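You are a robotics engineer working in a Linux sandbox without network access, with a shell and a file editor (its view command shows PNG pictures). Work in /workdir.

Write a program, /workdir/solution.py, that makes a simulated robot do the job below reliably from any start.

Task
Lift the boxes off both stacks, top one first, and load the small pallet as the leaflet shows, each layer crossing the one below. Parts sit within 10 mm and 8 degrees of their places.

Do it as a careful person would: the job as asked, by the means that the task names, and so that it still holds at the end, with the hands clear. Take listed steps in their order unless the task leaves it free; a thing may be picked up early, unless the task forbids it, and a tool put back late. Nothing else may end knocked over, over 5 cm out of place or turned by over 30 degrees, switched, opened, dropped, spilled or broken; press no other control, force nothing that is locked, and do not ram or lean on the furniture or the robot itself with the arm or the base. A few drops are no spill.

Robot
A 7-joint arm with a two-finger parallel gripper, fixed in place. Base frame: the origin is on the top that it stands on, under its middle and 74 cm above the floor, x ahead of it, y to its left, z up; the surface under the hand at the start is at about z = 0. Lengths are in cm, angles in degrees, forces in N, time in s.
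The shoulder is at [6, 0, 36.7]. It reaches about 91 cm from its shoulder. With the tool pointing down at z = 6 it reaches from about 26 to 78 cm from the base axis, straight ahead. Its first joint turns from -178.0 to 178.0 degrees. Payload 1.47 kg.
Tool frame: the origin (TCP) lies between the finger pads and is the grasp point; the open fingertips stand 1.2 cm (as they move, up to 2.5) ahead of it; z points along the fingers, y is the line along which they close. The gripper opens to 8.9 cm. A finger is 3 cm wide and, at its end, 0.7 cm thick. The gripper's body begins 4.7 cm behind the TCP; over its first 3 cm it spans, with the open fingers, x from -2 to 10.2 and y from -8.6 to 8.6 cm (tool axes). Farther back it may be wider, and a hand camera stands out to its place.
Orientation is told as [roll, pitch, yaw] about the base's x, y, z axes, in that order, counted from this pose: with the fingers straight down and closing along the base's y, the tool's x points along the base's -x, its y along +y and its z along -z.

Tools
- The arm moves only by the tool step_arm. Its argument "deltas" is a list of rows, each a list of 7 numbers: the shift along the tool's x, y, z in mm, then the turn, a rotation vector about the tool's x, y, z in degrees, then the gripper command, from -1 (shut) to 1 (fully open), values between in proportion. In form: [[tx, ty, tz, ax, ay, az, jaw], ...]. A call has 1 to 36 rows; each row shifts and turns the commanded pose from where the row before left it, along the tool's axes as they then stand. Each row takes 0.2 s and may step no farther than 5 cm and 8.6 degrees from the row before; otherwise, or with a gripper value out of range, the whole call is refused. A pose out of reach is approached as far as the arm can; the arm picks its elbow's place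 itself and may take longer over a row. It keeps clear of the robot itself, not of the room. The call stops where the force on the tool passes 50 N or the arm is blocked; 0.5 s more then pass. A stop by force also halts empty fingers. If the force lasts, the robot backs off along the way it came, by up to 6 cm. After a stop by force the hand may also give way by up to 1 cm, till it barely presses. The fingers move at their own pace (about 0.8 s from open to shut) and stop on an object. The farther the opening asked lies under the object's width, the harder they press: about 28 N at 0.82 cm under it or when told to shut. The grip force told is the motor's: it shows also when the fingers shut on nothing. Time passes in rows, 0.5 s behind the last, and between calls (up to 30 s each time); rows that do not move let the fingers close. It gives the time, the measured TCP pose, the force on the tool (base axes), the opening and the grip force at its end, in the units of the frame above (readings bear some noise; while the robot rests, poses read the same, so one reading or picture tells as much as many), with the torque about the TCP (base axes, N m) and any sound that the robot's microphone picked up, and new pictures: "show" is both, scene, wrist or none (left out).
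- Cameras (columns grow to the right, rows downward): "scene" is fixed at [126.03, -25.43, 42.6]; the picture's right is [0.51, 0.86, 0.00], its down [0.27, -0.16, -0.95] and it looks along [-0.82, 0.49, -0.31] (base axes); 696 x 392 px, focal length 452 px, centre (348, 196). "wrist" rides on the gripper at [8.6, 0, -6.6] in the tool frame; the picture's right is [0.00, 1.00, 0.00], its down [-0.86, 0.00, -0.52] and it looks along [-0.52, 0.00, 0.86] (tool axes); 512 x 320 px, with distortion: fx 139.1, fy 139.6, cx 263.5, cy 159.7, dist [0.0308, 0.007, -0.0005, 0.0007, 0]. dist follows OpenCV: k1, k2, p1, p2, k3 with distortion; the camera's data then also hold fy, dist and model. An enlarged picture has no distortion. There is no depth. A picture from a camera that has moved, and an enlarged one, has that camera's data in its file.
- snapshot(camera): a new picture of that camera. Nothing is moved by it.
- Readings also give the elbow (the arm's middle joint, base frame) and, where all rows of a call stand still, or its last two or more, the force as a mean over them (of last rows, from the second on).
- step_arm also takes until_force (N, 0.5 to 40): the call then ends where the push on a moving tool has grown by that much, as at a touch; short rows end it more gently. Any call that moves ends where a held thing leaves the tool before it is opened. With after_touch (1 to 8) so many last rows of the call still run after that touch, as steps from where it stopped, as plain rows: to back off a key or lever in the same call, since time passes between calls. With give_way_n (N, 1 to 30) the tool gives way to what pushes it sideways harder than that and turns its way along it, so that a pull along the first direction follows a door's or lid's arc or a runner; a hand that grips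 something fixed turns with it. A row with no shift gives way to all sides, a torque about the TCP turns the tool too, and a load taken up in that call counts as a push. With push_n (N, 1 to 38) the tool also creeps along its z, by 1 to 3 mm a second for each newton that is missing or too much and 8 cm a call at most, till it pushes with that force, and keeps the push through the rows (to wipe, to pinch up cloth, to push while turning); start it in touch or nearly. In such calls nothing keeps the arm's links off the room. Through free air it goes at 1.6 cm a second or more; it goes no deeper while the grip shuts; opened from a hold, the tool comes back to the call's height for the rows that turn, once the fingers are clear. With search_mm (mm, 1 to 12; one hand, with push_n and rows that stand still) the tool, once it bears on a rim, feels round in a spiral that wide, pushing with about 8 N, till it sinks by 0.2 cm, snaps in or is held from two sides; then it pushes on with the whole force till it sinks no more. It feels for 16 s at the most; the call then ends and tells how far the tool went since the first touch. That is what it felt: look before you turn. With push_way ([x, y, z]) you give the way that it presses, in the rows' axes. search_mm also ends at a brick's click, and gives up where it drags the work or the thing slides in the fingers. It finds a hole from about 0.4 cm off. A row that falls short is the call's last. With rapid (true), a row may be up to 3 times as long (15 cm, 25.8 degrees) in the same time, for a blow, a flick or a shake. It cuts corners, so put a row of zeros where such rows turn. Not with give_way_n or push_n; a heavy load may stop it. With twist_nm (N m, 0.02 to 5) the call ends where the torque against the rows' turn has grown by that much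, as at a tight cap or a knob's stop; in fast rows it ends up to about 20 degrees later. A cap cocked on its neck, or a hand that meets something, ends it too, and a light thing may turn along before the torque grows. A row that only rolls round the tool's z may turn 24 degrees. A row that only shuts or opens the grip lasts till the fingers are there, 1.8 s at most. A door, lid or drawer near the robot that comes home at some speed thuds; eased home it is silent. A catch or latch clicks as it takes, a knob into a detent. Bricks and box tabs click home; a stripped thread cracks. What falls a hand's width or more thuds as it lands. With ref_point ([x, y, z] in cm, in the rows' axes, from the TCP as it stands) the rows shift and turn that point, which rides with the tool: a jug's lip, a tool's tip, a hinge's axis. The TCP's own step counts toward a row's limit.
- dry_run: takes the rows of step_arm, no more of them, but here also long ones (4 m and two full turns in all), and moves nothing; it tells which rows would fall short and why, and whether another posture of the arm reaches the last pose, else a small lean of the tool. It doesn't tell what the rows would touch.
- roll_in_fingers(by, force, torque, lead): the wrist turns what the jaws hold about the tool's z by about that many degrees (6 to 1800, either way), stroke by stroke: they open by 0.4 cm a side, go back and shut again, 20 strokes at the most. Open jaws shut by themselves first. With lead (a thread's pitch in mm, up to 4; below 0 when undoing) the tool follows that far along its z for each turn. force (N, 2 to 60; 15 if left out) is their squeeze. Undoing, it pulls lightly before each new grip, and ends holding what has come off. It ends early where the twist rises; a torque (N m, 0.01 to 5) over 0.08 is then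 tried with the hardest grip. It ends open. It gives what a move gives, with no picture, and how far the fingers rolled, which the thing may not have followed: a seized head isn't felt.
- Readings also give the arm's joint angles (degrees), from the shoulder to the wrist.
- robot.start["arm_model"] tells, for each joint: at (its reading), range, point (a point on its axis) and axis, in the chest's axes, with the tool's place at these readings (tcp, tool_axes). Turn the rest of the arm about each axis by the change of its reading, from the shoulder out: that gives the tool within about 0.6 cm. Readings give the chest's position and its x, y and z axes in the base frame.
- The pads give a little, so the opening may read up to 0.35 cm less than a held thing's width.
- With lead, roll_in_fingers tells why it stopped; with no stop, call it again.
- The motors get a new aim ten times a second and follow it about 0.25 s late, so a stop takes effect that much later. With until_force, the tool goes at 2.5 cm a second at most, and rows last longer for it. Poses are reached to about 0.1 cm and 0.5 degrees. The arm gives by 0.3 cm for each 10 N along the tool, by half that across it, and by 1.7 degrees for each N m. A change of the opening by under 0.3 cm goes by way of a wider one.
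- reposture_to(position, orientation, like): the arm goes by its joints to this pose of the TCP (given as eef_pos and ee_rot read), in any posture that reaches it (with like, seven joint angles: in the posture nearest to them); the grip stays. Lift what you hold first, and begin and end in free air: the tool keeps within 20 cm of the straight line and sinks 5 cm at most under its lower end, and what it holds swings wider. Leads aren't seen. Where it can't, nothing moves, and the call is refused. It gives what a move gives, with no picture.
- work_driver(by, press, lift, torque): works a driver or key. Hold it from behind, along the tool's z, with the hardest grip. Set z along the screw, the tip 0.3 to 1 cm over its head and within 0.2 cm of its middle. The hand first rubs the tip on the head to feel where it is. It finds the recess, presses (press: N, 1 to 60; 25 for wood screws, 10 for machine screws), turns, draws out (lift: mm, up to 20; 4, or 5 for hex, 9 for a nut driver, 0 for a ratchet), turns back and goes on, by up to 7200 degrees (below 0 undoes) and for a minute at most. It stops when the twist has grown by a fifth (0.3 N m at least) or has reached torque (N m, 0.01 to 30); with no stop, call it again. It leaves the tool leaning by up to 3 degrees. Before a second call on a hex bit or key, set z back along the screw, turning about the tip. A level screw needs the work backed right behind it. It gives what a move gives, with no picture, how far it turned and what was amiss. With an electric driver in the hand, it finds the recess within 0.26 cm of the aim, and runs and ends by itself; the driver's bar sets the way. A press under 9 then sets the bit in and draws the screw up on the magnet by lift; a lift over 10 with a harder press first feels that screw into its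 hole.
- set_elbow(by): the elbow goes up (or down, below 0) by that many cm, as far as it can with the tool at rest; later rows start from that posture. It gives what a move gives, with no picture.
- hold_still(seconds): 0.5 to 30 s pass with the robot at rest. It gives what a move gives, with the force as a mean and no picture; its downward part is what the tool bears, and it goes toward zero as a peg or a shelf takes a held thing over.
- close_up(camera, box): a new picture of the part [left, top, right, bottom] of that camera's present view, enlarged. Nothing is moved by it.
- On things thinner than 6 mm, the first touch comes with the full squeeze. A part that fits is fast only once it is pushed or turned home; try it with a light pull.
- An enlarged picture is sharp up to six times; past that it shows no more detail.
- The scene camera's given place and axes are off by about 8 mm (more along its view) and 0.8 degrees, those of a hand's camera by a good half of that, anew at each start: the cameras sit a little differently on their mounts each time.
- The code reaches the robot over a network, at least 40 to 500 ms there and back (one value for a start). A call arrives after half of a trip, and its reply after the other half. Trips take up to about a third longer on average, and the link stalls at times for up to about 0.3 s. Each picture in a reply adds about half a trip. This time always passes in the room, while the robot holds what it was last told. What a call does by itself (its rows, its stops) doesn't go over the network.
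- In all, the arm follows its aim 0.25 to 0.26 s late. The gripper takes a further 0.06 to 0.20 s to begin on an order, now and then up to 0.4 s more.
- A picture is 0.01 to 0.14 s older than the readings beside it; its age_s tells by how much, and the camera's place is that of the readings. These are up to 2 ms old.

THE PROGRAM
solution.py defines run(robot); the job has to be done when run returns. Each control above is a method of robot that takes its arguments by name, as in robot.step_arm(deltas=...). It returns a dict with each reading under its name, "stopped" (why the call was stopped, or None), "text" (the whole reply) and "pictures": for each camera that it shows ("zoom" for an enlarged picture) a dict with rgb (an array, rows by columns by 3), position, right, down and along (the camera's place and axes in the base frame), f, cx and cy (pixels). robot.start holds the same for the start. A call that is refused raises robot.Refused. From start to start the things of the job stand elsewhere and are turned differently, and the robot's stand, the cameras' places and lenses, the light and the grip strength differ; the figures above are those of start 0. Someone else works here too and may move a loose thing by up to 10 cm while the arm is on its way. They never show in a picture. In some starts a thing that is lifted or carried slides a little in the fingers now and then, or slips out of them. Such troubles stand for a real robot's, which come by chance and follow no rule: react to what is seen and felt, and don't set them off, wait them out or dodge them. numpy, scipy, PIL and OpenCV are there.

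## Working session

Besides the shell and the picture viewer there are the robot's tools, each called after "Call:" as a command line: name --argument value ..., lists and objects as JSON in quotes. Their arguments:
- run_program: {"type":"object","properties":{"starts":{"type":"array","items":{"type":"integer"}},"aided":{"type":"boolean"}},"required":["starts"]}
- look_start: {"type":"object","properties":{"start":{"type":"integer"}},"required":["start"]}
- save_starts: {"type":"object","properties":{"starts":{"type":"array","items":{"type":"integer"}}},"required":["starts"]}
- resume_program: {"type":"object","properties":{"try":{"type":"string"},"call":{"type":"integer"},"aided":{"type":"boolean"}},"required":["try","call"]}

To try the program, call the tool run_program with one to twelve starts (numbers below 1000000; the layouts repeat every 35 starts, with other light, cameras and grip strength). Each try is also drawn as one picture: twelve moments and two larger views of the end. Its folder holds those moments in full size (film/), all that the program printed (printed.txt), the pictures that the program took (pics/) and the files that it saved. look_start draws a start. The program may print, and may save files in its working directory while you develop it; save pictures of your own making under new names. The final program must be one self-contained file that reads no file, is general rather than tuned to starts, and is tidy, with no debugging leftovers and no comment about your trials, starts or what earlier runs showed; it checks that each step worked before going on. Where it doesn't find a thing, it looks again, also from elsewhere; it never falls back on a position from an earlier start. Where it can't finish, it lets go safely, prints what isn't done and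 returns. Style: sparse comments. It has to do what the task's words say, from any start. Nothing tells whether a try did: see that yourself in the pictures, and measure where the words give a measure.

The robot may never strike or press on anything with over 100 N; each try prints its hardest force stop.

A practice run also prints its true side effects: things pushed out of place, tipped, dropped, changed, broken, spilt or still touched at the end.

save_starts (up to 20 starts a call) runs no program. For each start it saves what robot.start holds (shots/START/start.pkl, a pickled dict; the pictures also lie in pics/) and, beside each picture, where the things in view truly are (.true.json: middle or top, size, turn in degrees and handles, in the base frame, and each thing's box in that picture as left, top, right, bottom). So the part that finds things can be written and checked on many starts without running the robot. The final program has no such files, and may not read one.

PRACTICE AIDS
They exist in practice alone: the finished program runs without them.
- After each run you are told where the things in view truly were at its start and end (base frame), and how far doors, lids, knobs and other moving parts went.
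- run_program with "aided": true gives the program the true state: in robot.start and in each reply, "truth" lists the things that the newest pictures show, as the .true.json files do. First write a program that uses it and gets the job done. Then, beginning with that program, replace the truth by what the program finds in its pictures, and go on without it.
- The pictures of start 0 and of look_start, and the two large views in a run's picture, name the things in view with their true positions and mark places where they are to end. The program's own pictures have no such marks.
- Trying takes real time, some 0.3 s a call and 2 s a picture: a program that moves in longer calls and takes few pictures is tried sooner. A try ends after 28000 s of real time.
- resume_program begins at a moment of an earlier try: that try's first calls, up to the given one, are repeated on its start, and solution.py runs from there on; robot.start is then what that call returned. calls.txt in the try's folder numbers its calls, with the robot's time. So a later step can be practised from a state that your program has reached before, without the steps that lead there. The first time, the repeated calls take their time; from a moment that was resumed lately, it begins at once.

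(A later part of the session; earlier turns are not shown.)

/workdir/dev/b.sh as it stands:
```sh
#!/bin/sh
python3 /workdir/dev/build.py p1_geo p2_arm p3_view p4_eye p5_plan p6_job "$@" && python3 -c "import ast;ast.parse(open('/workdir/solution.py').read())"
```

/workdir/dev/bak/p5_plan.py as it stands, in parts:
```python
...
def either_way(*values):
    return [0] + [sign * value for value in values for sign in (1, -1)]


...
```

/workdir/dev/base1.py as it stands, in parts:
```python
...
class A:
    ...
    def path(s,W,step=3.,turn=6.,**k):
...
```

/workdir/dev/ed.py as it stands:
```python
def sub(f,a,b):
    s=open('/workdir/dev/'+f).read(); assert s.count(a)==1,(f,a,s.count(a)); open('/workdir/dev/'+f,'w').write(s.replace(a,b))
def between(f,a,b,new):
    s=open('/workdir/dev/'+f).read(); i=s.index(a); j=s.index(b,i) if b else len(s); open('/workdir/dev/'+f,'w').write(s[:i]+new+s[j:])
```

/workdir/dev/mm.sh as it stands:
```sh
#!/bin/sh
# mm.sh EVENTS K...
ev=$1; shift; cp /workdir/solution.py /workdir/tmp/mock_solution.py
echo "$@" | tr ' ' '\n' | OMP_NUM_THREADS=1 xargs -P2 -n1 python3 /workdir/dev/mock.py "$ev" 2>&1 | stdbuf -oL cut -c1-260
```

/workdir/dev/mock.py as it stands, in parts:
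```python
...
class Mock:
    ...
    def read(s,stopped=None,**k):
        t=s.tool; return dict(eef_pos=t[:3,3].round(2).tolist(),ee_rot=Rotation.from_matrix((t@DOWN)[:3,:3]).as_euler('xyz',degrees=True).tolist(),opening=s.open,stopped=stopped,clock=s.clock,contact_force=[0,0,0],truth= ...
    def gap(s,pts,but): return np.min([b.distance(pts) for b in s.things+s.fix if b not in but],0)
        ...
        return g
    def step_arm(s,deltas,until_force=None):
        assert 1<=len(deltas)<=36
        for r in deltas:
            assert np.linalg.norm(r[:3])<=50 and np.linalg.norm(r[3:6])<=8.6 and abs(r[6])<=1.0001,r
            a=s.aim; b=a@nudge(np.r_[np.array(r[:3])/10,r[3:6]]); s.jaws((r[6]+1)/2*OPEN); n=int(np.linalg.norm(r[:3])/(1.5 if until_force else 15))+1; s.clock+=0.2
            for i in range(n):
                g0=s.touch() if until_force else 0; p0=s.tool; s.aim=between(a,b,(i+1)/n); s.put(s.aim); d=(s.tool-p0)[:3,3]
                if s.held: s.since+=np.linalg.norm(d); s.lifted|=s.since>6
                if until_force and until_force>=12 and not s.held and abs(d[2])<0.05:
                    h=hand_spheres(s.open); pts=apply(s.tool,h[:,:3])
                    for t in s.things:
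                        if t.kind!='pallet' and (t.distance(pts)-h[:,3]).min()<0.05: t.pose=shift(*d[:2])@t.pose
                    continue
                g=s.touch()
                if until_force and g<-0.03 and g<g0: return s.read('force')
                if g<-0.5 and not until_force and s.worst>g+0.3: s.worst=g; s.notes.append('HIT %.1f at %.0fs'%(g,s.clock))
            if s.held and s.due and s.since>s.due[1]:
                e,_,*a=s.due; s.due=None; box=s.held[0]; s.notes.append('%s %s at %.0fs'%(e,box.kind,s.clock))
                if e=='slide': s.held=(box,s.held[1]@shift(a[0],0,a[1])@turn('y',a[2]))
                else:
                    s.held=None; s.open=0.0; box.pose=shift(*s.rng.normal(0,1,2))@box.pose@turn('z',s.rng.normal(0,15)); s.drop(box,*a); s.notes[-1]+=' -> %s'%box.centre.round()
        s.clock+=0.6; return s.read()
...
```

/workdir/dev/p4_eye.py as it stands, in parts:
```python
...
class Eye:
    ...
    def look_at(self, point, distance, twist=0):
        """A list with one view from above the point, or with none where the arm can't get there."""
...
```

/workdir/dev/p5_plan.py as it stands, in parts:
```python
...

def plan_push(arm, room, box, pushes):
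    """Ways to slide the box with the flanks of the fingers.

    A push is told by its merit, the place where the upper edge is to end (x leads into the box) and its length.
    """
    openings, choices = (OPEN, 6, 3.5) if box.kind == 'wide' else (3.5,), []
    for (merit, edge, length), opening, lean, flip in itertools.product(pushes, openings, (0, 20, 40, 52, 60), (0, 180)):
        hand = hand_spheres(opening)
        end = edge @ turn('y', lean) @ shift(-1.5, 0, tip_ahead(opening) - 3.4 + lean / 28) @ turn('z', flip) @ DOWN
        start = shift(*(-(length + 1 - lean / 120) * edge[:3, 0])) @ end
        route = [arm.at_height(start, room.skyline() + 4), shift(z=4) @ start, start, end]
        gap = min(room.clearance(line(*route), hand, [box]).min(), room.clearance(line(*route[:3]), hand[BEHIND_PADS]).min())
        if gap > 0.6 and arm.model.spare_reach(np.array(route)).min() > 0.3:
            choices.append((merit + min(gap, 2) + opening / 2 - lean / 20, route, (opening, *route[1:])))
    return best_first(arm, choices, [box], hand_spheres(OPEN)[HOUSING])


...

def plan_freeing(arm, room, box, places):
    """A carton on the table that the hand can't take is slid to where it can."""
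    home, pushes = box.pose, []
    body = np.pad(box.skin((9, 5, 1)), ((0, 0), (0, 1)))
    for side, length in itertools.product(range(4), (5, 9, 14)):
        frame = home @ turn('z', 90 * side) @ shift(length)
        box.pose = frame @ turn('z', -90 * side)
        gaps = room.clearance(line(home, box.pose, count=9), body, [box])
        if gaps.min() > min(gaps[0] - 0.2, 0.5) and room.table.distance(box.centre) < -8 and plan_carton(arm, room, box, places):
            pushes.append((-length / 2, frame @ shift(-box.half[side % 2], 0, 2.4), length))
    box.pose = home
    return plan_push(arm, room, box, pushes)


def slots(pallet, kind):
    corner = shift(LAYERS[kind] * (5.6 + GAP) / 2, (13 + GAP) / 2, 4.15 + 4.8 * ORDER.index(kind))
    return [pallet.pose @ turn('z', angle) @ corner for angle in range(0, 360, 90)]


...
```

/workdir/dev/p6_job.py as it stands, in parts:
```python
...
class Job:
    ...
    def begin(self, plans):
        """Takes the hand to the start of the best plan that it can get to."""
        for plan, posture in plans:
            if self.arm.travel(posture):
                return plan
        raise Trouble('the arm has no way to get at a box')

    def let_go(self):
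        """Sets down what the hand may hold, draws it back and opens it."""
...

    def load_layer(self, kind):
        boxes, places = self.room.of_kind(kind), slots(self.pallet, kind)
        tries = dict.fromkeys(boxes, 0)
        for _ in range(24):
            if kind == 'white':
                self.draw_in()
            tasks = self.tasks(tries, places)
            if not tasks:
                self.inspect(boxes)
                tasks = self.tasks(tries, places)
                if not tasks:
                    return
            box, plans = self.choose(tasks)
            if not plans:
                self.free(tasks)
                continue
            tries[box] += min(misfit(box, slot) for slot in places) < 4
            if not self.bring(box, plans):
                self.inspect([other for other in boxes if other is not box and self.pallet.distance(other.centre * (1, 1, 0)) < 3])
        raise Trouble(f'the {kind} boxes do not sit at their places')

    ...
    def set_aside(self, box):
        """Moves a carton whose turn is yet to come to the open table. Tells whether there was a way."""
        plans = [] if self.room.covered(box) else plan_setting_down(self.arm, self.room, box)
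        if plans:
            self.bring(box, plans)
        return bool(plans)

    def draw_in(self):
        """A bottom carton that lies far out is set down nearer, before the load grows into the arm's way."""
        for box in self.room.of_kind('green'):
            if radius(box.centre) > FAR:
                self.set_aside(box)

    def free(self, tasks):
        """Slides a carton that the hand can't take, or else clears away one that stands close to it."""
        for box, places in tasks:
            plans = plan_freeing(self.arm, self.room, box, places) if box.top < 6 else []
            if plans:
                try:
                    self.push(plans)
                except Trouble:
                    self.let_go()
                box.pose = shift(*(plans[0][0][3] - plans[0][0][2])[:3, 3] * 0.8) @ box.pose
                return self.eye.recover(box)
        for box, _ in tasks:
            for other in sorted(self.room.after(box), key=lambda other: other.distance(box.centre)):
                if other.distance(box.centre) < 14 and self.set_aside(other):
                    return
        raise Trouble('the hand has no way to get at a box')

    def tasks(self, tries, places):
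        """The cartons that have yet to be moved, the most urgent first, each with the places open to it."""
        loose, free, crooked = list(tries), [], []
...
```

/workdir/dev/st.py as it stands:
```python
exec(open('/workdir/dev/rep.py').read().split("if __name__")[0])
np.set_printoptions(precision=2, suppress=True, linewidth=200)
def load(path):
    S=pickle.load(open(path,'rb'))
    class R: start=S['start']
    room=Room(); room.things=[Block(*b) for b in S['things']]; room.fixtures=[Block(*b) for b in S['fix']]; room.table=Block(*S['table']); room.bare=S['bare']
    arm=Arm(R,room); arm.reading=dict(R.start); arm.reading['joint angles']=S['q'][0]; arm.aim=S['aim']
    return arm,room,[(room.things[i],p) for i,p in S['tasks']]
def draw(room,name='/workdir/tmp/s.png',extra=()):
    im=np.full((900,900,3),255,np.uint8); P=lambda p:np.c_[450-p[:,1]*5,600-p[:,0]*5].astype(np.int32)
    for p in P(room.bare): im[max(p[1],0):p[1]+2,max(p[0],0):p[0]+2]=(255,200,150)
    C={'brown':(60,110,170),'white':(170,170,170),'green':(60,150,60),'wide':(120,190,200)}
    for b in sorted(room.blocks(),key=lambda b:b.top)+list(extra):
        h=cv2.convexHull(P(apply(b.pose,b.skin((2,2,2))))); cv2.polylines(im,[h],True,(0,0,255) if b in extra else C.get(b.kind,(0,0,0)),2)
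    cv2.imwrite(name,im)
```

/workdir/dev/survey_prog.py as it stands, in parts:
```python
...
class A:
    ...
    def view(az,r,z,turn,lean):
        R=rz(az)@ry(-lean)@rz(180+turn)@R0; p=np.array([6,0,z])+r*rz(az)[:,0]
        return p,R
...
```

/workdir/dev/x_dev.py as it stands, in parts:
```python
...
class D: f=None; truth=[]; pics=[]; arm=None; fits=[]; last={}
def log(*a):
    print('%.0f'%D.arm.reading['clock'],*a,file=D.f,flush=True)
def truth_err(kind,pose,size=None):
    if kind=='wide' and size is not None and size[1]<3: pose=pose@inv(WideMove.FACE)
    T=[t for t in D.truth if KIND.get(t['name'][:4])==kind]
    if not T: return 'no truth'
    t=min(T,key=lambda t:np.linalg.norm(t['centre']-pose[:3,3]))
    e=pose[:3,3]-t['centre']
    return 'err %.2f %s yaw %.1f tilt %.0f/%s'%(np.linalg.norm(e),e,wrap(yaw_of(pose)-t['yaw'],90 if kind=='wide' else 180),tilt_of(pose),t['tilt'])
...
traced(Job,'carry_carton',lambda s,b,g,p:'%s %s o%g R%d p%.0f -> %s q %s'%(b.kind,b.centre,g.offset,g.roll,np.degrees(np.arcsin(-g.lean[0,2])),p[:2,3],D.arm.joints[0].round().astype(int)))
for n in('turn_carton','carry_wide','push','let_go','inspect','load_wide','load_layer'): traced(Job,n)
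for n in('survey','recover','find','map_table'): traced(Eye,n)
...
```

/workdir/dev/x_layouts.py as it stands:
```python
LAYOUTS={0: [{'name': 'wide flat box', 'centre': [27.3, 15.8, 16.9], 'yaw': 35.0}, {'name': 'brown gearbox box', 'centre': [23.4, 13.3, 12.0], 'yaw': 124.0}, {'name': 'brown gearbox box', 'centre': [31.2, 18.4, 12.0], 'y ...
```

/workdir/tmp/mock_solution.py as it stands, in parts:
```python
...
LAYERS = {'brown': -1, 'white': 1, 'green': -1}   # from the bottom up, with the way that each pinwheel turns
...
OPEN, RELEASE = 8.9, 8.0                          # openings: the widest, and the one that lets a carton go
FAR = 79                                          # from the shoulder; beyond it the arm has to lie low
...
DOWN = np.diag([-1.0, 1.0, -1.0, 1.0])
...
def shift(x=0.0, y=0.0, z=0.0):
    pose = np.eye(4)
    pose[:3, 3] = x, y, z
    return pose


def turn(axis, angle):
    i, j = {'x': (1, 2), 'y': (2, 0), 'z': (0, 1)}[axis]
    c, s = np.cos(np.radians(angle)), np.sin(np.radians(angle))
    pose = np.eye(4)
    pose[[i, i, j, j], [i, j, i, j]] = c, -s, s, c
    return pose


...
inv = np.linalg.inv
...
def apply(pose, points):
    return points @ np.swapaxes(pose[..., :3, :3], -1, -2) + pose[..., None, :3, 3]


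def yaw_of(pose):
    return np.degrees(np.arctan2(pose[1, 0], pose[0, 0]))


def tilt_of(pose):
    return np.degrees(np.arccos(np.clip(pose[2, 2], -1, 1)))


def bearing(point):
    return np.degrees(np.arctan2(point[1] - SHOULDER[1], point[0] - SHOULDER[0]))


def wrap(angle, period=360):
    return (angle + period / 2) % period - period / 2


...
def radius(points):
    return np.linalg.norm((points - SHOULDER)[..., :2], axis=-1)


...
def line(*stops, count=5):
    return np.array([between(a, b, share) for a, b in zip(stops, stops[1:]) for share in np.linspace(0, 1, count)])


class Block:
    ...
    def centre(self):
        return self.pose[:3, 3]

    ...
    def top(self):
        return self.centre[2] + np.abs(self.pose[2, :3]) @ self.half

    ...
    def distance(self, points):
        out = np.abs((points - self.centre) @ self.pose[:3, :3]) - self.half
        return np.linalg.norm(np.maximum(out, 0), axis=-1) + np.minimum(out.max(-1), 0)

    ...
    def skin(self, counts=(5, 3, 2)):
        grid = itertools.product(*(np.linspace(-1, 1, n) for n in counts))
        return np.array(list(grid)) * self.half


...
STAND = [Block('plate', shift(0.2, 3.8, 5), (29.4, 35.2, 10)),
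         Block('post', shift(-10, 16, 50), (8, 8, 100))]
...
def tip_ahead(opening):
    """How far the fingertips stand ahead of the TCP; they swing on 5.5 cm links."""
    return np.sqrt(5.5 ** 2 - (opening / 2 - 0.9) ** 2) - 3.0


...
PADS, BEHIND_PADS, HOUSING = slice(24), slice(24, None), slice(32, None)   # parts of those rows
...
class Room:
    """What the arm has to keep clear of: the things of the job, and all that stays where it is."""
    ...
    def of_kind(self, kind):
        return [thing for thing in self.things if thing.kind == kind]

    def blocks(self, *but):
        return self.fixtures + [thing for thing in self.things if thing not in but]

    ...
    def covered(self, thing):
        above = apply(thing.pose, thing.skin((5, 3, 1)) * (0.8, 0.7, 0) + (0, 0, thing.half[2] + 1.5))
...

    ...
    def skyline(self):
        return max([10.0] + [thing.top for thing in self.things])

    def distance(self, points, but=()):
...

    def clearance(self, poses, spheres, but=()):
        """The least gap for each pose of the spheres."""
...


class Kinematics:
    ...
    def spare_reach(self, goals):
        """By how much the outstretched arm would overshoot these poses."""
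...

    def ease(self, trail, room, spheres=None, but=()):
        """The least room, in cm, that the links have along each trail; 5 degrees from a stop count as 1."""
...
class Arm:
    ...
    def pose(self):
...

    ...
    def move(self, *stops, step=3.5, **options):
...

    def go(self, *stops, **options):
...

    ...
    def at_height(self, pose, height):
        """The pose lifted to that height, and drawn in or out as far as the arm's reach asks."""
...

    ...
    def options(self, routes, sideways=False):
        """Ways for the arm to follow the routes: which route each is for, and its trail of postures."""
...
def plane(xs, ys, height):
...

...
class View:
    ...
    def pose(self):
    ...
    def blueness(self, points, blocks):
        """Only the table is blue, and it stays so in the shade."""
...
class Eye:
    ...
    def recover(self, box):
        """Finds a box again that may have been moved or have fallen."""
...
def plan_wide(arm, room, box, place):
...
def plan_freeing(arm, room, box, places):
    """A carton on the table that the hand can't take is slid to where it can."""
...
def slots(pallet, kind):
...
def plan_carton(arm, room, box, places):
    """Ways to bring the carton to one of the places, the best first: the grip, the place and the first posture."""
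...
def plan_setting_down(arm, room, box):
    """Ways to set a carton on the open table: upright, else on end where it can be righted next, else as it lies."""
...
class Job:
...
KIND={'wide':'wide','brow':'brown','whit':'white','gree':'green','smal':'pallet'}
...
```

```bash
cd /workdir/dev; cat /workdir/tmp/all.txt | tail -11; cat > /workdir/tmp/t7.py <<'EOF'
exec(open('/workdir/dev/st.py').read())
exec(open('/workdir/dev/x_layouts.py').read())
def setup(k):
    class R: start=pickle.load(open(f'/workdir/shots/{k}/start.pkl','rb'))
    T=LAYOUTS[k]; room=Room(); arm=Arm(R,room)
    room.things=[Block(KIND[t['name'][:4]],shift(*t['centre'])@turn('z',t['yaw'])) for t in T if t['name'][:4] in KIND]
    P=room.of_kind('pallet')[0]; bench=shift(*P.centre[:2])@turn('z',yaw_of(P.pose)); L=[t for t in T if 'leaflet' in t['name']]
    if L: room.fixtures+=[Block('leaflet',shift(*L[0]['centre'][:2])@turn('z',L[0]['yaw'])@shift(0,-1.5,13.3)@turn('x',60))]
    room.fixtures+=[Block('wall',bench@shift(0,61),(240,10,130))]
    room.table=Block('table',bench@shift(-2,16),(148,88,200)); room.bare=apply(bench,plane(np.arange(-72,68),np.arange(-24,56),0).reshape(-1,3))
    return arm,room,P
if __name__=='__main__':
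    arm,room,P=setup(2); box=room.of_kind('wide')[0]
    _hs=hand_spheres
    def show():
        pl=plan_wide(arm,room,box,P.pose@shift(z=4.05)); print(len(pl))
        for m,q in pl[:4]: print('depth %.1f tilt %d skew %.0f heading %.0f'%(m.depth,m.tilt,np.degrees(np.arctan2(m.hold[1,2],m.hold[0,2])),wrap(yaw_of(m.place)-yaw_of(P.pose))),q.round(),[ (b.kind,round((b.distance(apply(line(*m.route),_hs(OPEN)[-8:-5,:3]))-1.2).min(),2)) for b in room.blocks() if (b.distance(apply(line(*m.route),_hs(OPEN)[-8:-5,:3]))-1.2).min()<2])
    show()
    hand_spheres=lambda o: np.delete(_hs(o),[-8,-7,-6],0)
    show(); draw(room)
EOF
OMP_NUM_THREADS=1 python3 /workdir/tmp/t7.py; grep -E "wide plan|map_table|scan<find_leaflet|END" ../runs/023_start142/log.txt | cut -c1-420
```

```text
16 114s worst 0.39 troubles 0 push 0 []
17 118s worst 0.33 troubles 0 push 0 []
18 124s worst 0.45 troubles 0 push 1 []
19 95s worst 0.51 troubles 0 push 1 []
20 89s worst 0.28 troubles 0 push 0 []
21 94s worst 0.22 troubles 0 push 0 []
22 112s worst 0.43 troubles 0 push 0 []
23 93s worst 0.41 troubles 0 push 0 []
24 82s worst 0.33 troubles 0 push 0 []
25 101s worst 0.20 troubles 0 push 0 []
26 94s worst 0.23 troubles 0 push 0 []
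35
depth 2.6 tilt 24 skew 20 heading 90 [ 23.  54.  -3.  78. -86.  91.  41.] []
depth 2.6 tilt 24 skew 20 heading 90 [ 22.  54.  -1.  78. -87.  92.  41.] []
depth 2.6 tilt 24 skew 20 heading 90 [ 22.  54.  -1.  78. -87.  92.  41.] []
depth 2.6 tilt 24 skew 20 heading 90 [ 21.  54.  -0.  78. -88.  92.  41.] []
35
depth 2.6 tilt 24 skew 20 heading 90 [ 23.  54.  -3.  78. -86.  91.  41.] []
depth 2.6 tilt 24 skew 20 heading 90 [ 22.  54.  -1.  78. -87.  92.  41.] []
depth 2.6 tilt 24 skew 20 heading 90 [ 22.  54.  -1.  78. -87.  92.  41.] []
depth 2.6 tilt 24 skew 20 heading 90 [ 21.  54.  -0.  78. -88.  92.  41.] []
24 map_table 
24     scan<map_table leaflet pic [0, 1, 2, 3, 4, 5] sup 0.87 moved [ 0.43 -0.13  0.22] [ 0. -0. -0.] | [ 31.09 -46.36  13.3 ]
56    wide plan depth 2.6 tilt 24 skew 20 heading -90 [ 24.  54.  -4.  77. -85.  90.  41.]
499 END cpu 38 pics 80 [] mount [ 0.36  0.37 -0.06] [0.05 0.09 0.29] cast [-0.04  0.05] [('leaflet', array([ 31.09, -46.36,  13.3 ]), array([42. , 30.5,  0.4])), ('wall', array([ 48.18, -71.98,   0.  ]), array([240.,  10., 130.])), ('table', array([ 49.62, -27.98,   6.65]), array([149. ,  78. , 213.3]))]
```

```bash
cd /workdir/dev; grep END ../tmp/m2/log.txt | cut -c1-500; python3 - <<'EOF'
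import numpy as np
exec(open('/workdir/dev/x_layouts.py').read())
for t in LAYOUTS[2]:
    if t['name'][:4] in ('wide','brow','smal','pall'): print(t['name'][:14],np.round(t['centre'],1),t['yaw'])
EOF
grep -n "confirm<check" ../tmp/m2/log.txt | head -5 | cut -c1-200; cat >> /workdir/tmp/t7.py <<'EOF'
    room.things+=[]
    pl=plan_wide(arm,room,box,P.pose@shift(z=4.05))
EOF
```

```text
102 END cpu 41 pics 30 ['wide', 'brown', 'white', 'green'] mount [ 0.   -0.01 -0.01] [-0.02 -0.01  0.01] cast [-0.  0.] [('leaflet', array([ 30.7 , -46.69,  13.3 ]), array([42. , 30.5,  0.4])), ('wall', array([ 47.84, -73.  ,   0.  ]), array([240.,  10., 130.])), ('table', array([ 49.96, -28.  ,   0.  ]), array([150.,  80., 200.]))]
wide flat box [ 74.8 -15.8  16.9] 178.0
brown gearbox  [ 79.5 -16.1  12. ] -93.0
brown gearbox  [ 70.1 -15.6  12. ] -94.0
brown gearbox  [ 32.  -17.9  12. ] 83.0
brown gearbox  [28.9  0.4 12. ] -7.0
pallet load le [ 30.6 -48.   13.3] 173.0
small pallet [ 48.  -12.    1.6] -180.0
11:20     confirm<check wide pic [6, 7] sup 0.98 moved [ 0.09 -0.08  0.  ] [0. 0. 0.] | err 0.02 [ 0.02 -0.    0.  ] yaw -0.1 tilt 0/0
15:25     confirm<check brown pic [8, 9] sup 1.00 moved [-0.01  0.03  0.  ] [0. 0. 0.] | err 0.05 [0.04 0.03 0.  ] yaw -0.1 tilt 0/0
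16:30     confirm<check brown pic [10, 11] sup 0.99 moved [-0.03 -0.05  0.  ] [ 0.  0. -0.] | err 0.05 [0.05 0.   0.  ] yaw -0.1 tilt 0/0
22:38     confirm<check wide pic [12, 13] sup 0.98 moved [ 0.   -0.01  0.  ] [ 0.  0. -0.] | err 0.00 [ 0. -0.  0.] yaw -0.0 tilt 0/0
27:45     confirm<check wide pic [14, 15] sup 0.99 moved [0. 0. 0.] [ 0.  0. -0.] | err 0.00 [ 0. -0.  0.] yaw -0.1 tilt 0/0
```

```bash
cd /workdir/dev; cat > /workdir/tmp/t8.py <<'EOF'
exec(open('/workdir/tmp/t7.py').read().split("if __name__")[0])
for k in range(35):
    if k==15: continue
    arm,room,P=setup(k); box=room.of_kind('wide')[0]; out=[]
    under=[b for b in room.things if b.kind in LAYERS and np.linalg.norm((b.centre-box.centre)[:2])<8]
    for extra in (0,1):
        if extra: room.things+=[Block(b.kind,box.pose@turn('z',90)@inv(box.pose)@b.pose) for b in under]
        pl=plan_wide(arm,room,box,P.pose@shift(z=4.05)); m=pl and pl[0][0]
        out.append('%d'%len(pl)+(' d%.1f t%d s%.0f'%(m.depth,m.tilt,np.degrees(np.arctan2(m.hold[1,2],m.hold[0,2]))) if pl else ''))
    print(k,out,end='; ',flush=True)
EOF
OMP_NUM_THREADS=1 timeout 550 python3 /workdir/tmp/t8.py
```

```text
0 ['556 d2.6 t24 s0', '175 d1.6 t24 s0']; 1 ['101 d1.6 t24 s0', '45 d1.6 t24 s0']; 2 ['35 d2.6 t24 s20', '0']; 3 ['135 d1.6 t24 s0', '114 d1.6 t24 s0']; 4 ['267 d1.6 t24 s0', '196 d1.6 t24 s0']; 5 ['275 d1.6 t24 s0', '203 d1.6 t24 s0']; 6 ['179 d2.6 t24 s20', '45 d1.6 t24 s0']; 7 ['201 d1.5 t24 s0', '100 d1.5 t24 s0']; 8 ['401 d2.6 t24 s0', '126 d1.6 t24 s0']; 9 ['225 d1.6 t24 s0', '184 d1.6 t24 s0']; 10 ['420 d2.6 t24 s0', '248 d1.6 t24 s0']; 11 ['587 d2.6 t24 s0', '135 d1.5 t24 s0']; 12 ['366 d2.6 t24 s-20', '166 d1.5 t24 s0']; 13 ['402 d2.5 t24 s0', '237 d1.6 t24 s0']; 14 ['621 d2.6 t24 s0', '297 d1.6 t24 s0'];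 16 ['100 d1.6 t24 s0', '69 d1.6 t24 s0']; 17 ['390 d2.6 t24 s20', '125 d1.5 t24 s0']; 18 ['51 d1.6 t24 s0', '51 d1.6 t24 s0']; 19 ['618 d2.6 t24 s0', '258 d1.6 t24 s0']; 20 ['238 d2.6 t24 s-20', '136 d1.6 t24 s0']; 21 ['234 d1.6 t24 s0', '33 d1.6 t24 s0']; 22 ['236 d1.6 t24 s0', '150 d1.6 t24 s0']; 23 ['403 d2.6 t24 s0', '72 d1.5 t24 s0']; 24 ['216 d1.5 t24 s0', '104 d1.5 t24 s0']; 25 ['88 d1.6 t24 s0', '69 d1.6 t24 s0']; 26 ['385 d2.6 t24 s0', '197 d1.6 t24 s0']; 27 ['634 d2.6 t24 s0', '215 d1.6 t24 s0']; 28 ['474 d2.4 t24 s0', '158 d1.5 t24 s0']; 29 ['258 d2.6 t24 s20', '45 d1.5 t24 s0']; 30 ['218 d1.6 t24 s0', '204 d1.6 t24 s0']; 31 ['194 d2.6 t24 s-20', '73 d1.6 t24 s0']; 32 ['154 d2.5 t24 s0', '41 d1.6 t24 s0']; 33 ['439 d2.6 t24 s20', '194 d1.5 t24 s0']; 34 ['523 d2.6 t24 s0', '198 d1.6 t24 s0']; 
```

```bash
cd /workdir/dev; cat > /workdir/tmp/e1.py <<'EOF'
import sys; sys.path.insert(0,'/workdir/dev')
from ed import *
between('p4_eye.py','''        blue = []
        for pair in pairs:''','''    @staticmethod
    def column_under''','''        bodies = [np.array([apply(shift(z=height - 9.6) @ box.pose, box.skin((27, 12, 1)) * 0.97)
                            for box in pair for height in (0.1, 0.5, 1, 2, 4, 7, 10)]) for pair in pairs]
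        beside = [(wide.pose @ turn('z', angle) @ shift(22))[:3, 3] * (1, 1, 0) for angle in range(0, 360, 90)]
        blue = np.zeros(2)
        for views in itertools.chain([self.views], (self.look_at(point, 34) for point in sorted(beside, key=radius))):
            blue += [sum((view.blueness(points, STAND) > 0.1).sum() for view in views) for points in bodies]
            likely = blue < 2 * blue.min() + 10
            if not likely.all():
                break
        return [box for pair in itertools.compress(pairs, likely) for top in pair for box in [top, *self.column_under(top)]]

''')
EOF
python3 /workdir/tmp/e1.py; cat >> x_dev.py <<'EOF'
_cu=Eye.columns_under
def columns_under(self,wide):
    n=len(D.pics); r=_cu(self,wide); log('   columns',len(r),'extra pics',len(D.pics)-n,truth_err('brown',r[0].pose)); return r
Eye.columns_under=columns_under
EOF
sh b.sh x_dev; cat /workdir/tmp/all.txt | tail -9; ps aux | grep -c mock.py
```

```text
20 89s worst 0.28 troubles 0 push 0 []
21 94s worst 0.22 troubles 0 push 0 []
22 112s worst 0.43 troubles 0 push 0 []
23 93s worst 0.41 troubles 0 push 0 []
24 82s worst 0.33 troubles 0 push 0 []
25 101s worst 0.20 troubles 0 push 0 []
26 94s worst 0.23 troubles 0 push 0 []
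27 113s worst 0.43 troubles 0 push 0 []
30 118s worst 0.37 troubles 0 push 1 []
4
```

```bash
cd /workdir/dev; grep -h "carry_carton [bwg]" ../runs/02[3-6]*/log.txt | grep -v "<" | grep -vE " R0 " | awk '{print $3,$7,$8,$9}' | sort | uniq -c | sort -k1,1nr | head -30; echo; for f in ../runs/02[0-6]*/log.txt; do grep -v "<" $f | awk -v f=$(basename $(dirname $f)) '/carry_carton [bwg]/{c=$0; sub(/.*carry_carton /,"",c); sub(/->.*/,"",c)} /carry_wide/{c="wide"} /TROUBLE.*(left the tool|not in the hand)/{print f, c}'; done
```

```text
      4 green 2.4 ] o0
      4 white 7.2 ] o0
      3 white 7.2 ] o-3
      2 brown 12. ] o0
      2 brown ] o0 R-14
      2 brown ] o1.8 R8
      2 brown ] o3 R14
      2 green ] o0 R-14
      2 green ] o3 R8
      2 white ] o0 R-14
      2 white ] o1.8 R8
      1 brown 12. ] o1.8
      1 brown ] o-1.8 R-19
      1 brown ] o0 R-26
      1 brown ] o0 R-8
      1 brown ] o0 R8
      1 brown ] o3 R8
      1 green 2.4 ] o1.8
      1 green 2.4 ] o3
      1 green ] o-1.8 R8
      1 green ] o-3 R-14
      1 green ] o-3 R-32
      1 green ] o-4.5 R-23
      1 green ] o0 R-32
      1 green ] o0 R14
      1 green ] o1.8 R-8
      1 green ] o1.8 R14
      1 green ] o1.8 R8
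      1 white ] o-1.8 R8
      1 white ] o0 R-29

021_start140 green [82.66 10.66  2.4 ] o0 R-14 p-15 
021_start150 brown [65.42 25.82 12.  ] o-1.8 R0 p-0 
021_start151 white [ 29.94 -10.55   7.2 ] o-1.8 R0 p15 
021_start151 green [25.82 -2.13  2.4 ] o3 R0 p15 
023_start154 green [67.69 11.09  2.4 ] o-1.8 R0 p-0 
023_start157 green [85.85 -3.57  2.4 ] o0 R0 p30 
023_start157 green [34.73 35.95  2.4 ] o1.8 R0 p-0 
024_start160 green [30.15  0.33  2.4 ] o1.8 R0 p-15 
024_start166 brown [ 20.04 -21.37  12.  ] o1.8 R0 p-15 
026_start176 green [ 56.08 -22.35   2.4 ] o0 R0 p-0 
026_start176 green [ 53.47 -40.38   2.4 ] o0 R0 p-0 
026_start176 green [ 57.27 -22.18   2.4 ] o-1.8 R0 p-0 
026_start176 green [  2.8  -37.81   2.4 ] o1.8 R0 p-0 
026_start197 green [86.1  15.64  2.4 ] o-4.5 R-23 p-15 
026_start197 green [86.72 14.7   2.4 ] o-3 R-32 p-0 
```

```bash
cd /workdir/dev; cat > /workdir/tmp/t9.py <<'EOF'
exec(open('/workdir/tmp/t7.py').read().split("if __name__")[0])
import sys
def stage(k,whites,greens):
    arm,room,P=setup(k); G=sorted(room.of_kind('green'),key=lambda b:-radius(b.centre))
    near=lambda kind:sorted(slots(P,kind),key=lambda s:radius(s[:3,3]))
    room.things=[P,Block('wide',P.pose@shift(z=4.05))]+[Block('brown',s) for s in slots(P,'brown')]+[Block('white',s) for s in near('white')[4-whites:]]+[Block('green',s) for s in near('green')[4-greens:]]+[G[0]]+G[1+greens:]
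    return arm,room,P,G[0],near('green')[:4-greens]
if __name__=='__main__':
  for whites,greens in eval(sys.argv[1]):
    arm,room,P,box,places=stage(22,whites,greens); print('whites',whites,'greens',greens)
    for r in (82,84,86,88):
        out=[]
        for yaw in (90,70,45,20,0):
            box.pose=shift(6)@turn('z',10.6)@shift(r,0,2.4)@turn('z',yaw); t=time.time()
            a=plan_carton(arm,room,box,places); b=[] if a else plan_setting_down(arm,room,box); c=[] if a or b else plan_freeing(arm,room,box,places)
            out.append('%d:%s(%.0fs)'%(yaw,'direct' if a else 'down' if b else 'push' if c else '---',time.time()-t))
        print(r,*out,flush=True)
EOF
export OMP_NUM_THREADS=1; timeout 550 python3 /workdir/tmp/t9.py "[(3,0),(4,1)]"; cat /workdir/tmp/all.txt | tail -6
```

```text
whites 3 greens 0
82 90:direct(1s) 70:direct(1s) 45:direct(1s) 20:direct(1s) 0:direct(1s)
84 90:---(8s) 70:---(8s) 45:direct(1s) 20:direct(1s) 0:direct(1s)
86 90:---(9s) 70:---(8s) 45:direct(0s) 20:direct(0s) 0:direct(0s)
88 90:---(7s) 70:---(8s) 45:---(9s) 20:direct(1s) 0:direct(1s)
whites 4 greens 1
82 90:---(11s) 70:direct(1s) 45:direct(1s) 20:direct(1s) 0:direct(1s)
84 90:---(8s) 70:---(9s) 45:direct(1s) 20:direct(1s) 0:direct(1s)
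86 90:---(9s) 70:---(9s) 45:---(10s) 20:direct(1s) 0:direct(1s)
88 90:---(9s) 70:---(9s) 45:---(12s) 20:---(10s) 0:---(12s)
27 113s worst 0.43 troubles 0 push 0 []
30 118s worst 0.37 troubles 0 push 1 []
31 105s worst 0.33 troubles 0 push 0 []
32 94s worst 0.40 troubles 0 push 1 []
33 142s worst 0.20 troubles 0 push 1 []
34 141s worst 0.21 troubles 0 push 0 []
```

```bash
cd /workdir/dev; cat > /workdir/tmp/t10.py <<'EOF'
exec(open('/workdir/tmp/t9.py').read().split("if __name__=='__main__':\n  for whites")[0])
arm,room,P,box,places=stage(22,3,0)
for r in (84,87):
  box.pose=shift(6)@turn('z',10.6)@shift(r,0,2.4)@turn('z',90); length=7
  edge=box.pose@turn('z',90)@shift(length-2.8,0,2.4)
  for opening,lean,flip in itertools.product((3.5,),(40,52,60,68),(0,180)):
    hand=hand_spheres(opening)
    end = edge @ turn('y', lean) @ shift(-1.5, 0, tip_ahead(opening) - 3.4 + lean / 28) @ turn('z', flip) @ DOWN
    start = shift(*(-(length + 1 - lean / 120) * edge[:3, 0])) @ end
    route = [arm.at_height(start, room.skyline() + 4), shift(z=4) @ start, start, end]
    which,tr=arm.options([route])
    print(r,lean,flip,start[:3,3],'spare',arm.model.spare_reach(np.array(route)),'gap %.1f %.1f'%(room.clearance(line(*route), hand, [box]).min(), room.clearance(line(*route[:3]), hand[BEHIND_PADS]).min()),arm.model.ease(tr,room,hand_spheres(OPEN)[HOUSING],[box]),arm.model.ease(tr,room),tr[:1,-4].round())
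EOF
export OMP_NUM_THREADS=1; timeout 550 python3 /workdir/tmp/t10.py
```

```text
84 40 0 [92.81 16.25  6.12] spare [ 1.25 -2.91 -3.76  3.65] gap 3.4 2.9 [] [] []
84 40 180 [92.81 16.25  6.12] spare [ 1.25 -2.91 -3.76  3.65] gap -1.2 2.3 [] [] []
84 52 0 [92.09 16.11  6.53] spare [ 1.18 -0.79 -1.93  5.2 ] gap 0.8 2.7 [] [] []
84 52 180 [92.09 16.11  6.53] spare [ 1.18 -0.79 -1.93  5.2 ] gap -3.2 1.6 [] [] []
84 60 0 [91.55 16.01  6.69] spare [ 2.36 -0.19 -1.54  5.38] gap -2.6 2.4 [] [] []
84 60 180 [91.55 16.01  6.69] spare [ 2.36 -0.19 -1.54  5.38] gap -4.7 0.1 [] [] []
84 68 0 [90.96 15.9   6.74] spare [ 2.87 -0.29 -1.86  4.82] gap -5.9 -0.2 [] [] []
84 68 180 [90.96 15.9   6.74] spare [ 2.87 -0.29 -1.86  4.82] gap -5.9 -1.3 [] [] []
87 40 0 [95.76 16.8   6.12] spare [ 1.25 -5.86 -6.68  0.76] gap 3.4 2.9 [] [] []
87 40 180 [95.76 16.8   6.12] spare [ 1.25 -5.86 -6.68  0.76] gap -1.1 2.6 [] [] []
87 52 0 [95.04 16.66  6.53] spare [ 1.18 -3.69 -4.79  2.38] gap 2.5 2.7 [] [] []
87 52 180 [95.04 16.66  6.53] spare [ 1.18 -3.69 -4.79  2.38] gap -2.4 1.6 [] [] []
87 60 0 [94.49 16.56  6.69] spare [ 1.37 -3.05 -4.34  2.63] gap -1.4 2.4 [] [] []
87 60 180 [94.49 16.56  6.69] spare [ 1.37 -3.05 -4.34  2.63] gap -2.4 0.1 [] [] []
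87 68 0 [93.91 16.45  6.74] spare [ 1.89 -3.1  -4.6   2.15] gap -4.6 1.9 [] [] []
87 68 180 [93.91 16.45  6.74] spare [ 1.89 -3.1  -4.6   2.15] gap -4.6 -1.3 [] [] []
```

```bash
cd /workdir/dev; cp p*.py bak/; cat > /workdir/tmp/e1.py <<'EOF'
import sys; sys.path.insert(0,'/workdir/dev')
from ed import *
sub('p5_plan.py','''def plan_push(arm, room, box, pushes):
    """Ways to slide the box with the flanks of the fingers.

    A push is told by its merit, the place where the upper edge is to end (x leads into the box) and its length.
    """''','''def plan_push(arm, room, box, pushes, on_top=False):
    """Ways to slide the box with the flanks of the fingers, or with their tips on its top.

    A push is told by its merit, the place where the touched point is to end (x leads the way) and its length.
    """''')
sub('p5_plan.py','''        hand = hand_spheres(opening)
        end = edge @ turn('y', lean) @ shift(-1.5, 0, tip_ahead(opening) - 3.4 + lean / 28) @ turn('z', flip) @ DOWN
''','''        hand, depth = hand_spheres(opening), 0 if on_top else 3.4 - lean / 28
        end = edge @ turn('y', lean) @ shift(-1.5, 0, tip_ahead(opening) - depth) @ turn('z', flip) @ DOWN
''')
between('p5_plan.py','def plan_freeing(','def slots(','''def can_slide(room, box, goal):
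    gaps = room.clearance(line(box.pose, goal, count=9), np.pad(box.skin((9, 5, 3)) * (1, 1, 0.5), ((0, 0), (0, 1))), [box])
    return gaps.min() > min(gaps[0] - 0.2, 0.5) and room.table.distance(goal[:3, 3]) < -8


def plan_freeing(arm, room, box, places):
    """A carton on the table that the hand can't take is slid to where it can."""
    home, pushes = box.pose, []
    for side, length in itertools.product(range(4), (5, 9, 14)):
        frame = home @ turn('z', 90 * side) @ shift(length)
        if can_slide(room, box, frame @ turn('z', -90 * side)):
            box.pose = frame @ turn('z', -90 * side)
            pushes += [(-length / 2, frame @ shift(-box.half[side % 2], 0, 2.4), length)] * bool(plan_carton(arm, room, box, places))
            box.pose = home
    return plan_push(arm, room, box, pushes)


def plan_dragging(arm, room, box):
    """A carton that lies too far out for a grip is drawn in by its top."""
    pushes = []
    for swerve, length, nearer in itertools.product(either_way(25), (3, 5, 8), (0, 1, 2, 4)):
        frame = shift(*box.centre[:2], box.top) @ turn('z', bearing(box.centre) + 180 + swerve)
        if (box.distance((frame @ shift(nearer + 1, 0, -1))[:3, 3]) < 0
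                and can_slide(room, box, shift(*(length * frame[:3, 0])) @ box.pose)):
            pushes.append((length - abs(swerve) / 10 - 3 * nearer, frame @ shift(nearer + length), length))
    return plan_push(arm, room, box, pushes, on_top=True)


''')
sub('p6_job.py','''            if kind == 'white':
                self.draw_in()
''','''            self.draw_in()
''')
between('p6_job.py','''    def draw_in(self):''','''        for box, _ in tasks:''','''    def draw_in(self):
        """A carton that lies far out on the table is brought nearer, before the load grows into the arm's way."""
        for box in self.room.things:
            for _ in range(3):
                far = box.kind in LAYERS and box.top < 6 and radius(box.centre) > FAR and not self.room.covered(box)
                if not (far and (self.set_aside(box) or self.slide(box, plan_dragging(self.arm, self.room, box), self.drag))):
                    break

    def slide(self, box, plans, action):
        if plans:
            try:
                action(plans)
            except Trouble:
                self.let_go()
            *_, start, end = plans[0][0]
            box.pose = shift(*(end - start)[:3, 3] * 0.8) @ box.pose
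            self.eye.recover(box)
        return bool(plans)

    def free(self, tasks):
        """Slides a carton that the hand can't take, or else clears away one that stands close to it."""
        for box, places in tasks:
            if box.top < 6 and self.slide(box, plan_freeing(self.arm, self.room, box, places), self.push):
                return
''')
sub('p6_job.py','''    def load_layer(self, kind):''','''    def drag(self, plans):
        arm = self.arm
        arm.jaw, above, start, end = self.begin(plans)
        arm.go(above, above, step=2)
        arm.move(shift(z=-1) @ start, step=0.3, until_force=2)
        arm.move(end @ inv(start) @ arm.aim, step=0.3, push_n=4, push_way=(-start[2, :3]).tolist())
        arm.go(shift(z=4) @ arm.aim, step=1)

    def load_layer(self, kind):''')
EOF
python3 /workdir/tmp/e1.py; cat > /workdir/tmp/t10.py <<'EOF'
exec(open('/workdir/tmp/t9.py').read().split("if __name__=='__main__':\n  for whites")[0])
for k,w,g in((22,3,0),(22,4,1),(29,2,0)):
  arm,room,P,box,places=stage(k,w,g); print(k,w,g)
  for r in (82.4,84,86,88,90):
    out=[]
    for yaw in (90,70,45,0):
        box.pose=shift(6)@turn('z',10.6)@shift(r,0,2.4)@turn('z',yaw); t=time.time(); pl=plan_dragging(arm,room,box)
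        if pl: o,a,s,e=pl[0][0]; out.append('%d: L%.1f lean%.0f at%.1f'%(yaw,np.linalg.norm((e-s)[:3,3]),180-tilt_of(s),radius(apply(s,np.array([[0,0,2.4]]))[0])-r))
        else: out.append('%d: ---'%yaw)
    print(r,*out,'%.1fs'%(time.time()-t),sep=' | ')
EOF
export OMP_NUM_THREADS=1; timeout 550 python3 /workdir/tmp/t10.py; tail -3 /workdir/tmp/all.txt
```

```text
22 3 0
82.4 | 90: L5.7 lean40 at1.6 | 70: L8.7 lean40 at1.6 | 45: L3.7 lean40 at1.6 | 0: L3.7 lean40 at1.6 | 0.5s
84 | 90: L8.7 lean40 at0.7 | 70: L8.7 lean40 at0.7 | 45: L8.7 lean40 at0.7 | 0: L5.7 lean40 at0.7 | 0.7s
86 | 90: L5.6 lean52 at0.4 | 70: L5.6 lean52 at0.4 | 45: L5.6 lean52 at0.4 | 0: L5.6 lean52 at0.4 | 1.0s
88 | 90: --- | 70: --- | 45: --- | 0: L3.6 lean52 at-2.3 | 1.1s
90 | 90: --- | 70: --- | 45: --- | 0: --- | 1.1s
22 4 1
82.4 | 90: --- | 70: --- | 45: --- | 0: --- | 1.2s
84 | 90: L3.7 lean40 at-0.2 | 70: L3.7 lean40 at-0.2 | 45: L3.7 lean40 at-0.2 | 0: L3.7 lean40 at-0.2 | 1.2s
86 | 90: --- | 70: --- | 45: L8.7 lean40 at-2.0 | 0: L8.7 lean40 at-2.0 | 1.2s
88 | 90: --- | 70: --- | 45: --- | 0: --- | 1.1s
90 | 90: --- | 70: --- | 45: --- | 0: --- | 1.1s
29 2 0
82.4 | 90: L3.7 lean40 at1.6 | 70: L3.7 lean40 at1.6 | 45: --- | 0: --- | 0.1s
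84 | 90: L5.7 lean40 at0.7 | 70: L5.7 lean40 at0.7 | 45: L3.6 lean52 at1.3 | 0: --- | 0.1s
86 | 90: L5.6 lean52 at0.4 | 70: L5.6 lean52 at0.4 | 45: L3.6 lean52 at0.4 | 0: L3.6 lean52 at0.4 | 0.5s
88 | 90: --- | 70: --- | 45: --- | 0: L3.6 lean52 at-2.3 | 0.8s
90 | 90: --- | 70: --- | 45: --- | 0: --- | 1.0s
34 141s worst 0.21 troubles 0 push 0 []
0 97s worst 0.44 troubles 0 push 1 []
1 96s worst 0.45 troubles 0 push 0 []
```

```bash
cd /workdir/dev; python3 - <<'EOF'
from ed import *
sub('mock.py','def step_arm(s,deltas,until_force=None):','def step_arm(s,deltas,until_force=None,push_n=None,push_way=None):')
sub('mock.py','''                if until_force and until_force>=12 and not s.held and abs(d[2])<0.05:''','''                if (push_n or until_force and until_force>=12) and not s.held and abs(d[2])<0.05:''')
sub('x_dev.py',"for n in('turn_carton','carry_wide','push',","for n in('turn_carton','carry_wide','push','drag',")
EOF
cat > x_drag.py <<'EOF'


# DEV: practises the drag
_aside=Job.set_aside
def set_aside(self,box):
    if not getattr(box,'dragged',0):
        box.dragged=1; return False
    return _aside(self,box)
Job.set_aside=set_aside
_play2=Arm.play
def play2(self,poses,jaws=None,**k):
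    ok=_play2(self,poses,jaws,**k); r=self.reading
    if 'push_n' in k: log('   dragged',ok,r['text'][:300].replace('\n',' '))
    return ok
Arm.play=play2
EOF
sed -i "s/stopped=stopped,clock/stopped=stopped,text='',clock/" mock.py; sh b.sh x_dev x_drag; timeout 560 ./mm.sh "{}" 22 29 2 0; grep -v "<" ../tmp/m29/log.txt | grep -A4 drag | cut -c1-200;  grep -h columns ../tmp/m{22,29,2,0}/log.txt
```

```text
29 85s worst 0.44 troubles 0 push 0 []
22 86s worst 0.43 troubles 0 push 0 []
2 87s worst 0.36 troubles 0 push 0 []
0 87s worst 0.44 troubles 0 push 1 []
212 drag 
223    dragged True 
225 recover 
234 carry_carton white [29.6  22.48  7.2 ] o-1.8 R0 p-0 -> [45.25 15.05] q [ 41 -21   0 157   0  43 -45]
256 carry_carton white [20.29 22.98  7.2 ] o3 R0 p-0 -> [58.75  8.95] q [ 35 -27  28 160  17  46 -39]
276 inspect 
20    columns 6 extra pics 0 err 0.05 [ 0.02  0.05 -0.  ] yaw 1.1 tilt 0/0
20    columns 6 extra pics 0 err 0.02 [0.01 0.01 0.  ] yaw 1.9 tilt 0/0
25    columns 6 extra pics 2 err 0.13 [-0.04  0.13  0.  ] yaw 0.9 tilt 0/0
20    columns 6 extra pics 0 err 0.13 [-0.11  0.07 -0.  ] yaw 2.2 tilt 0/0
```

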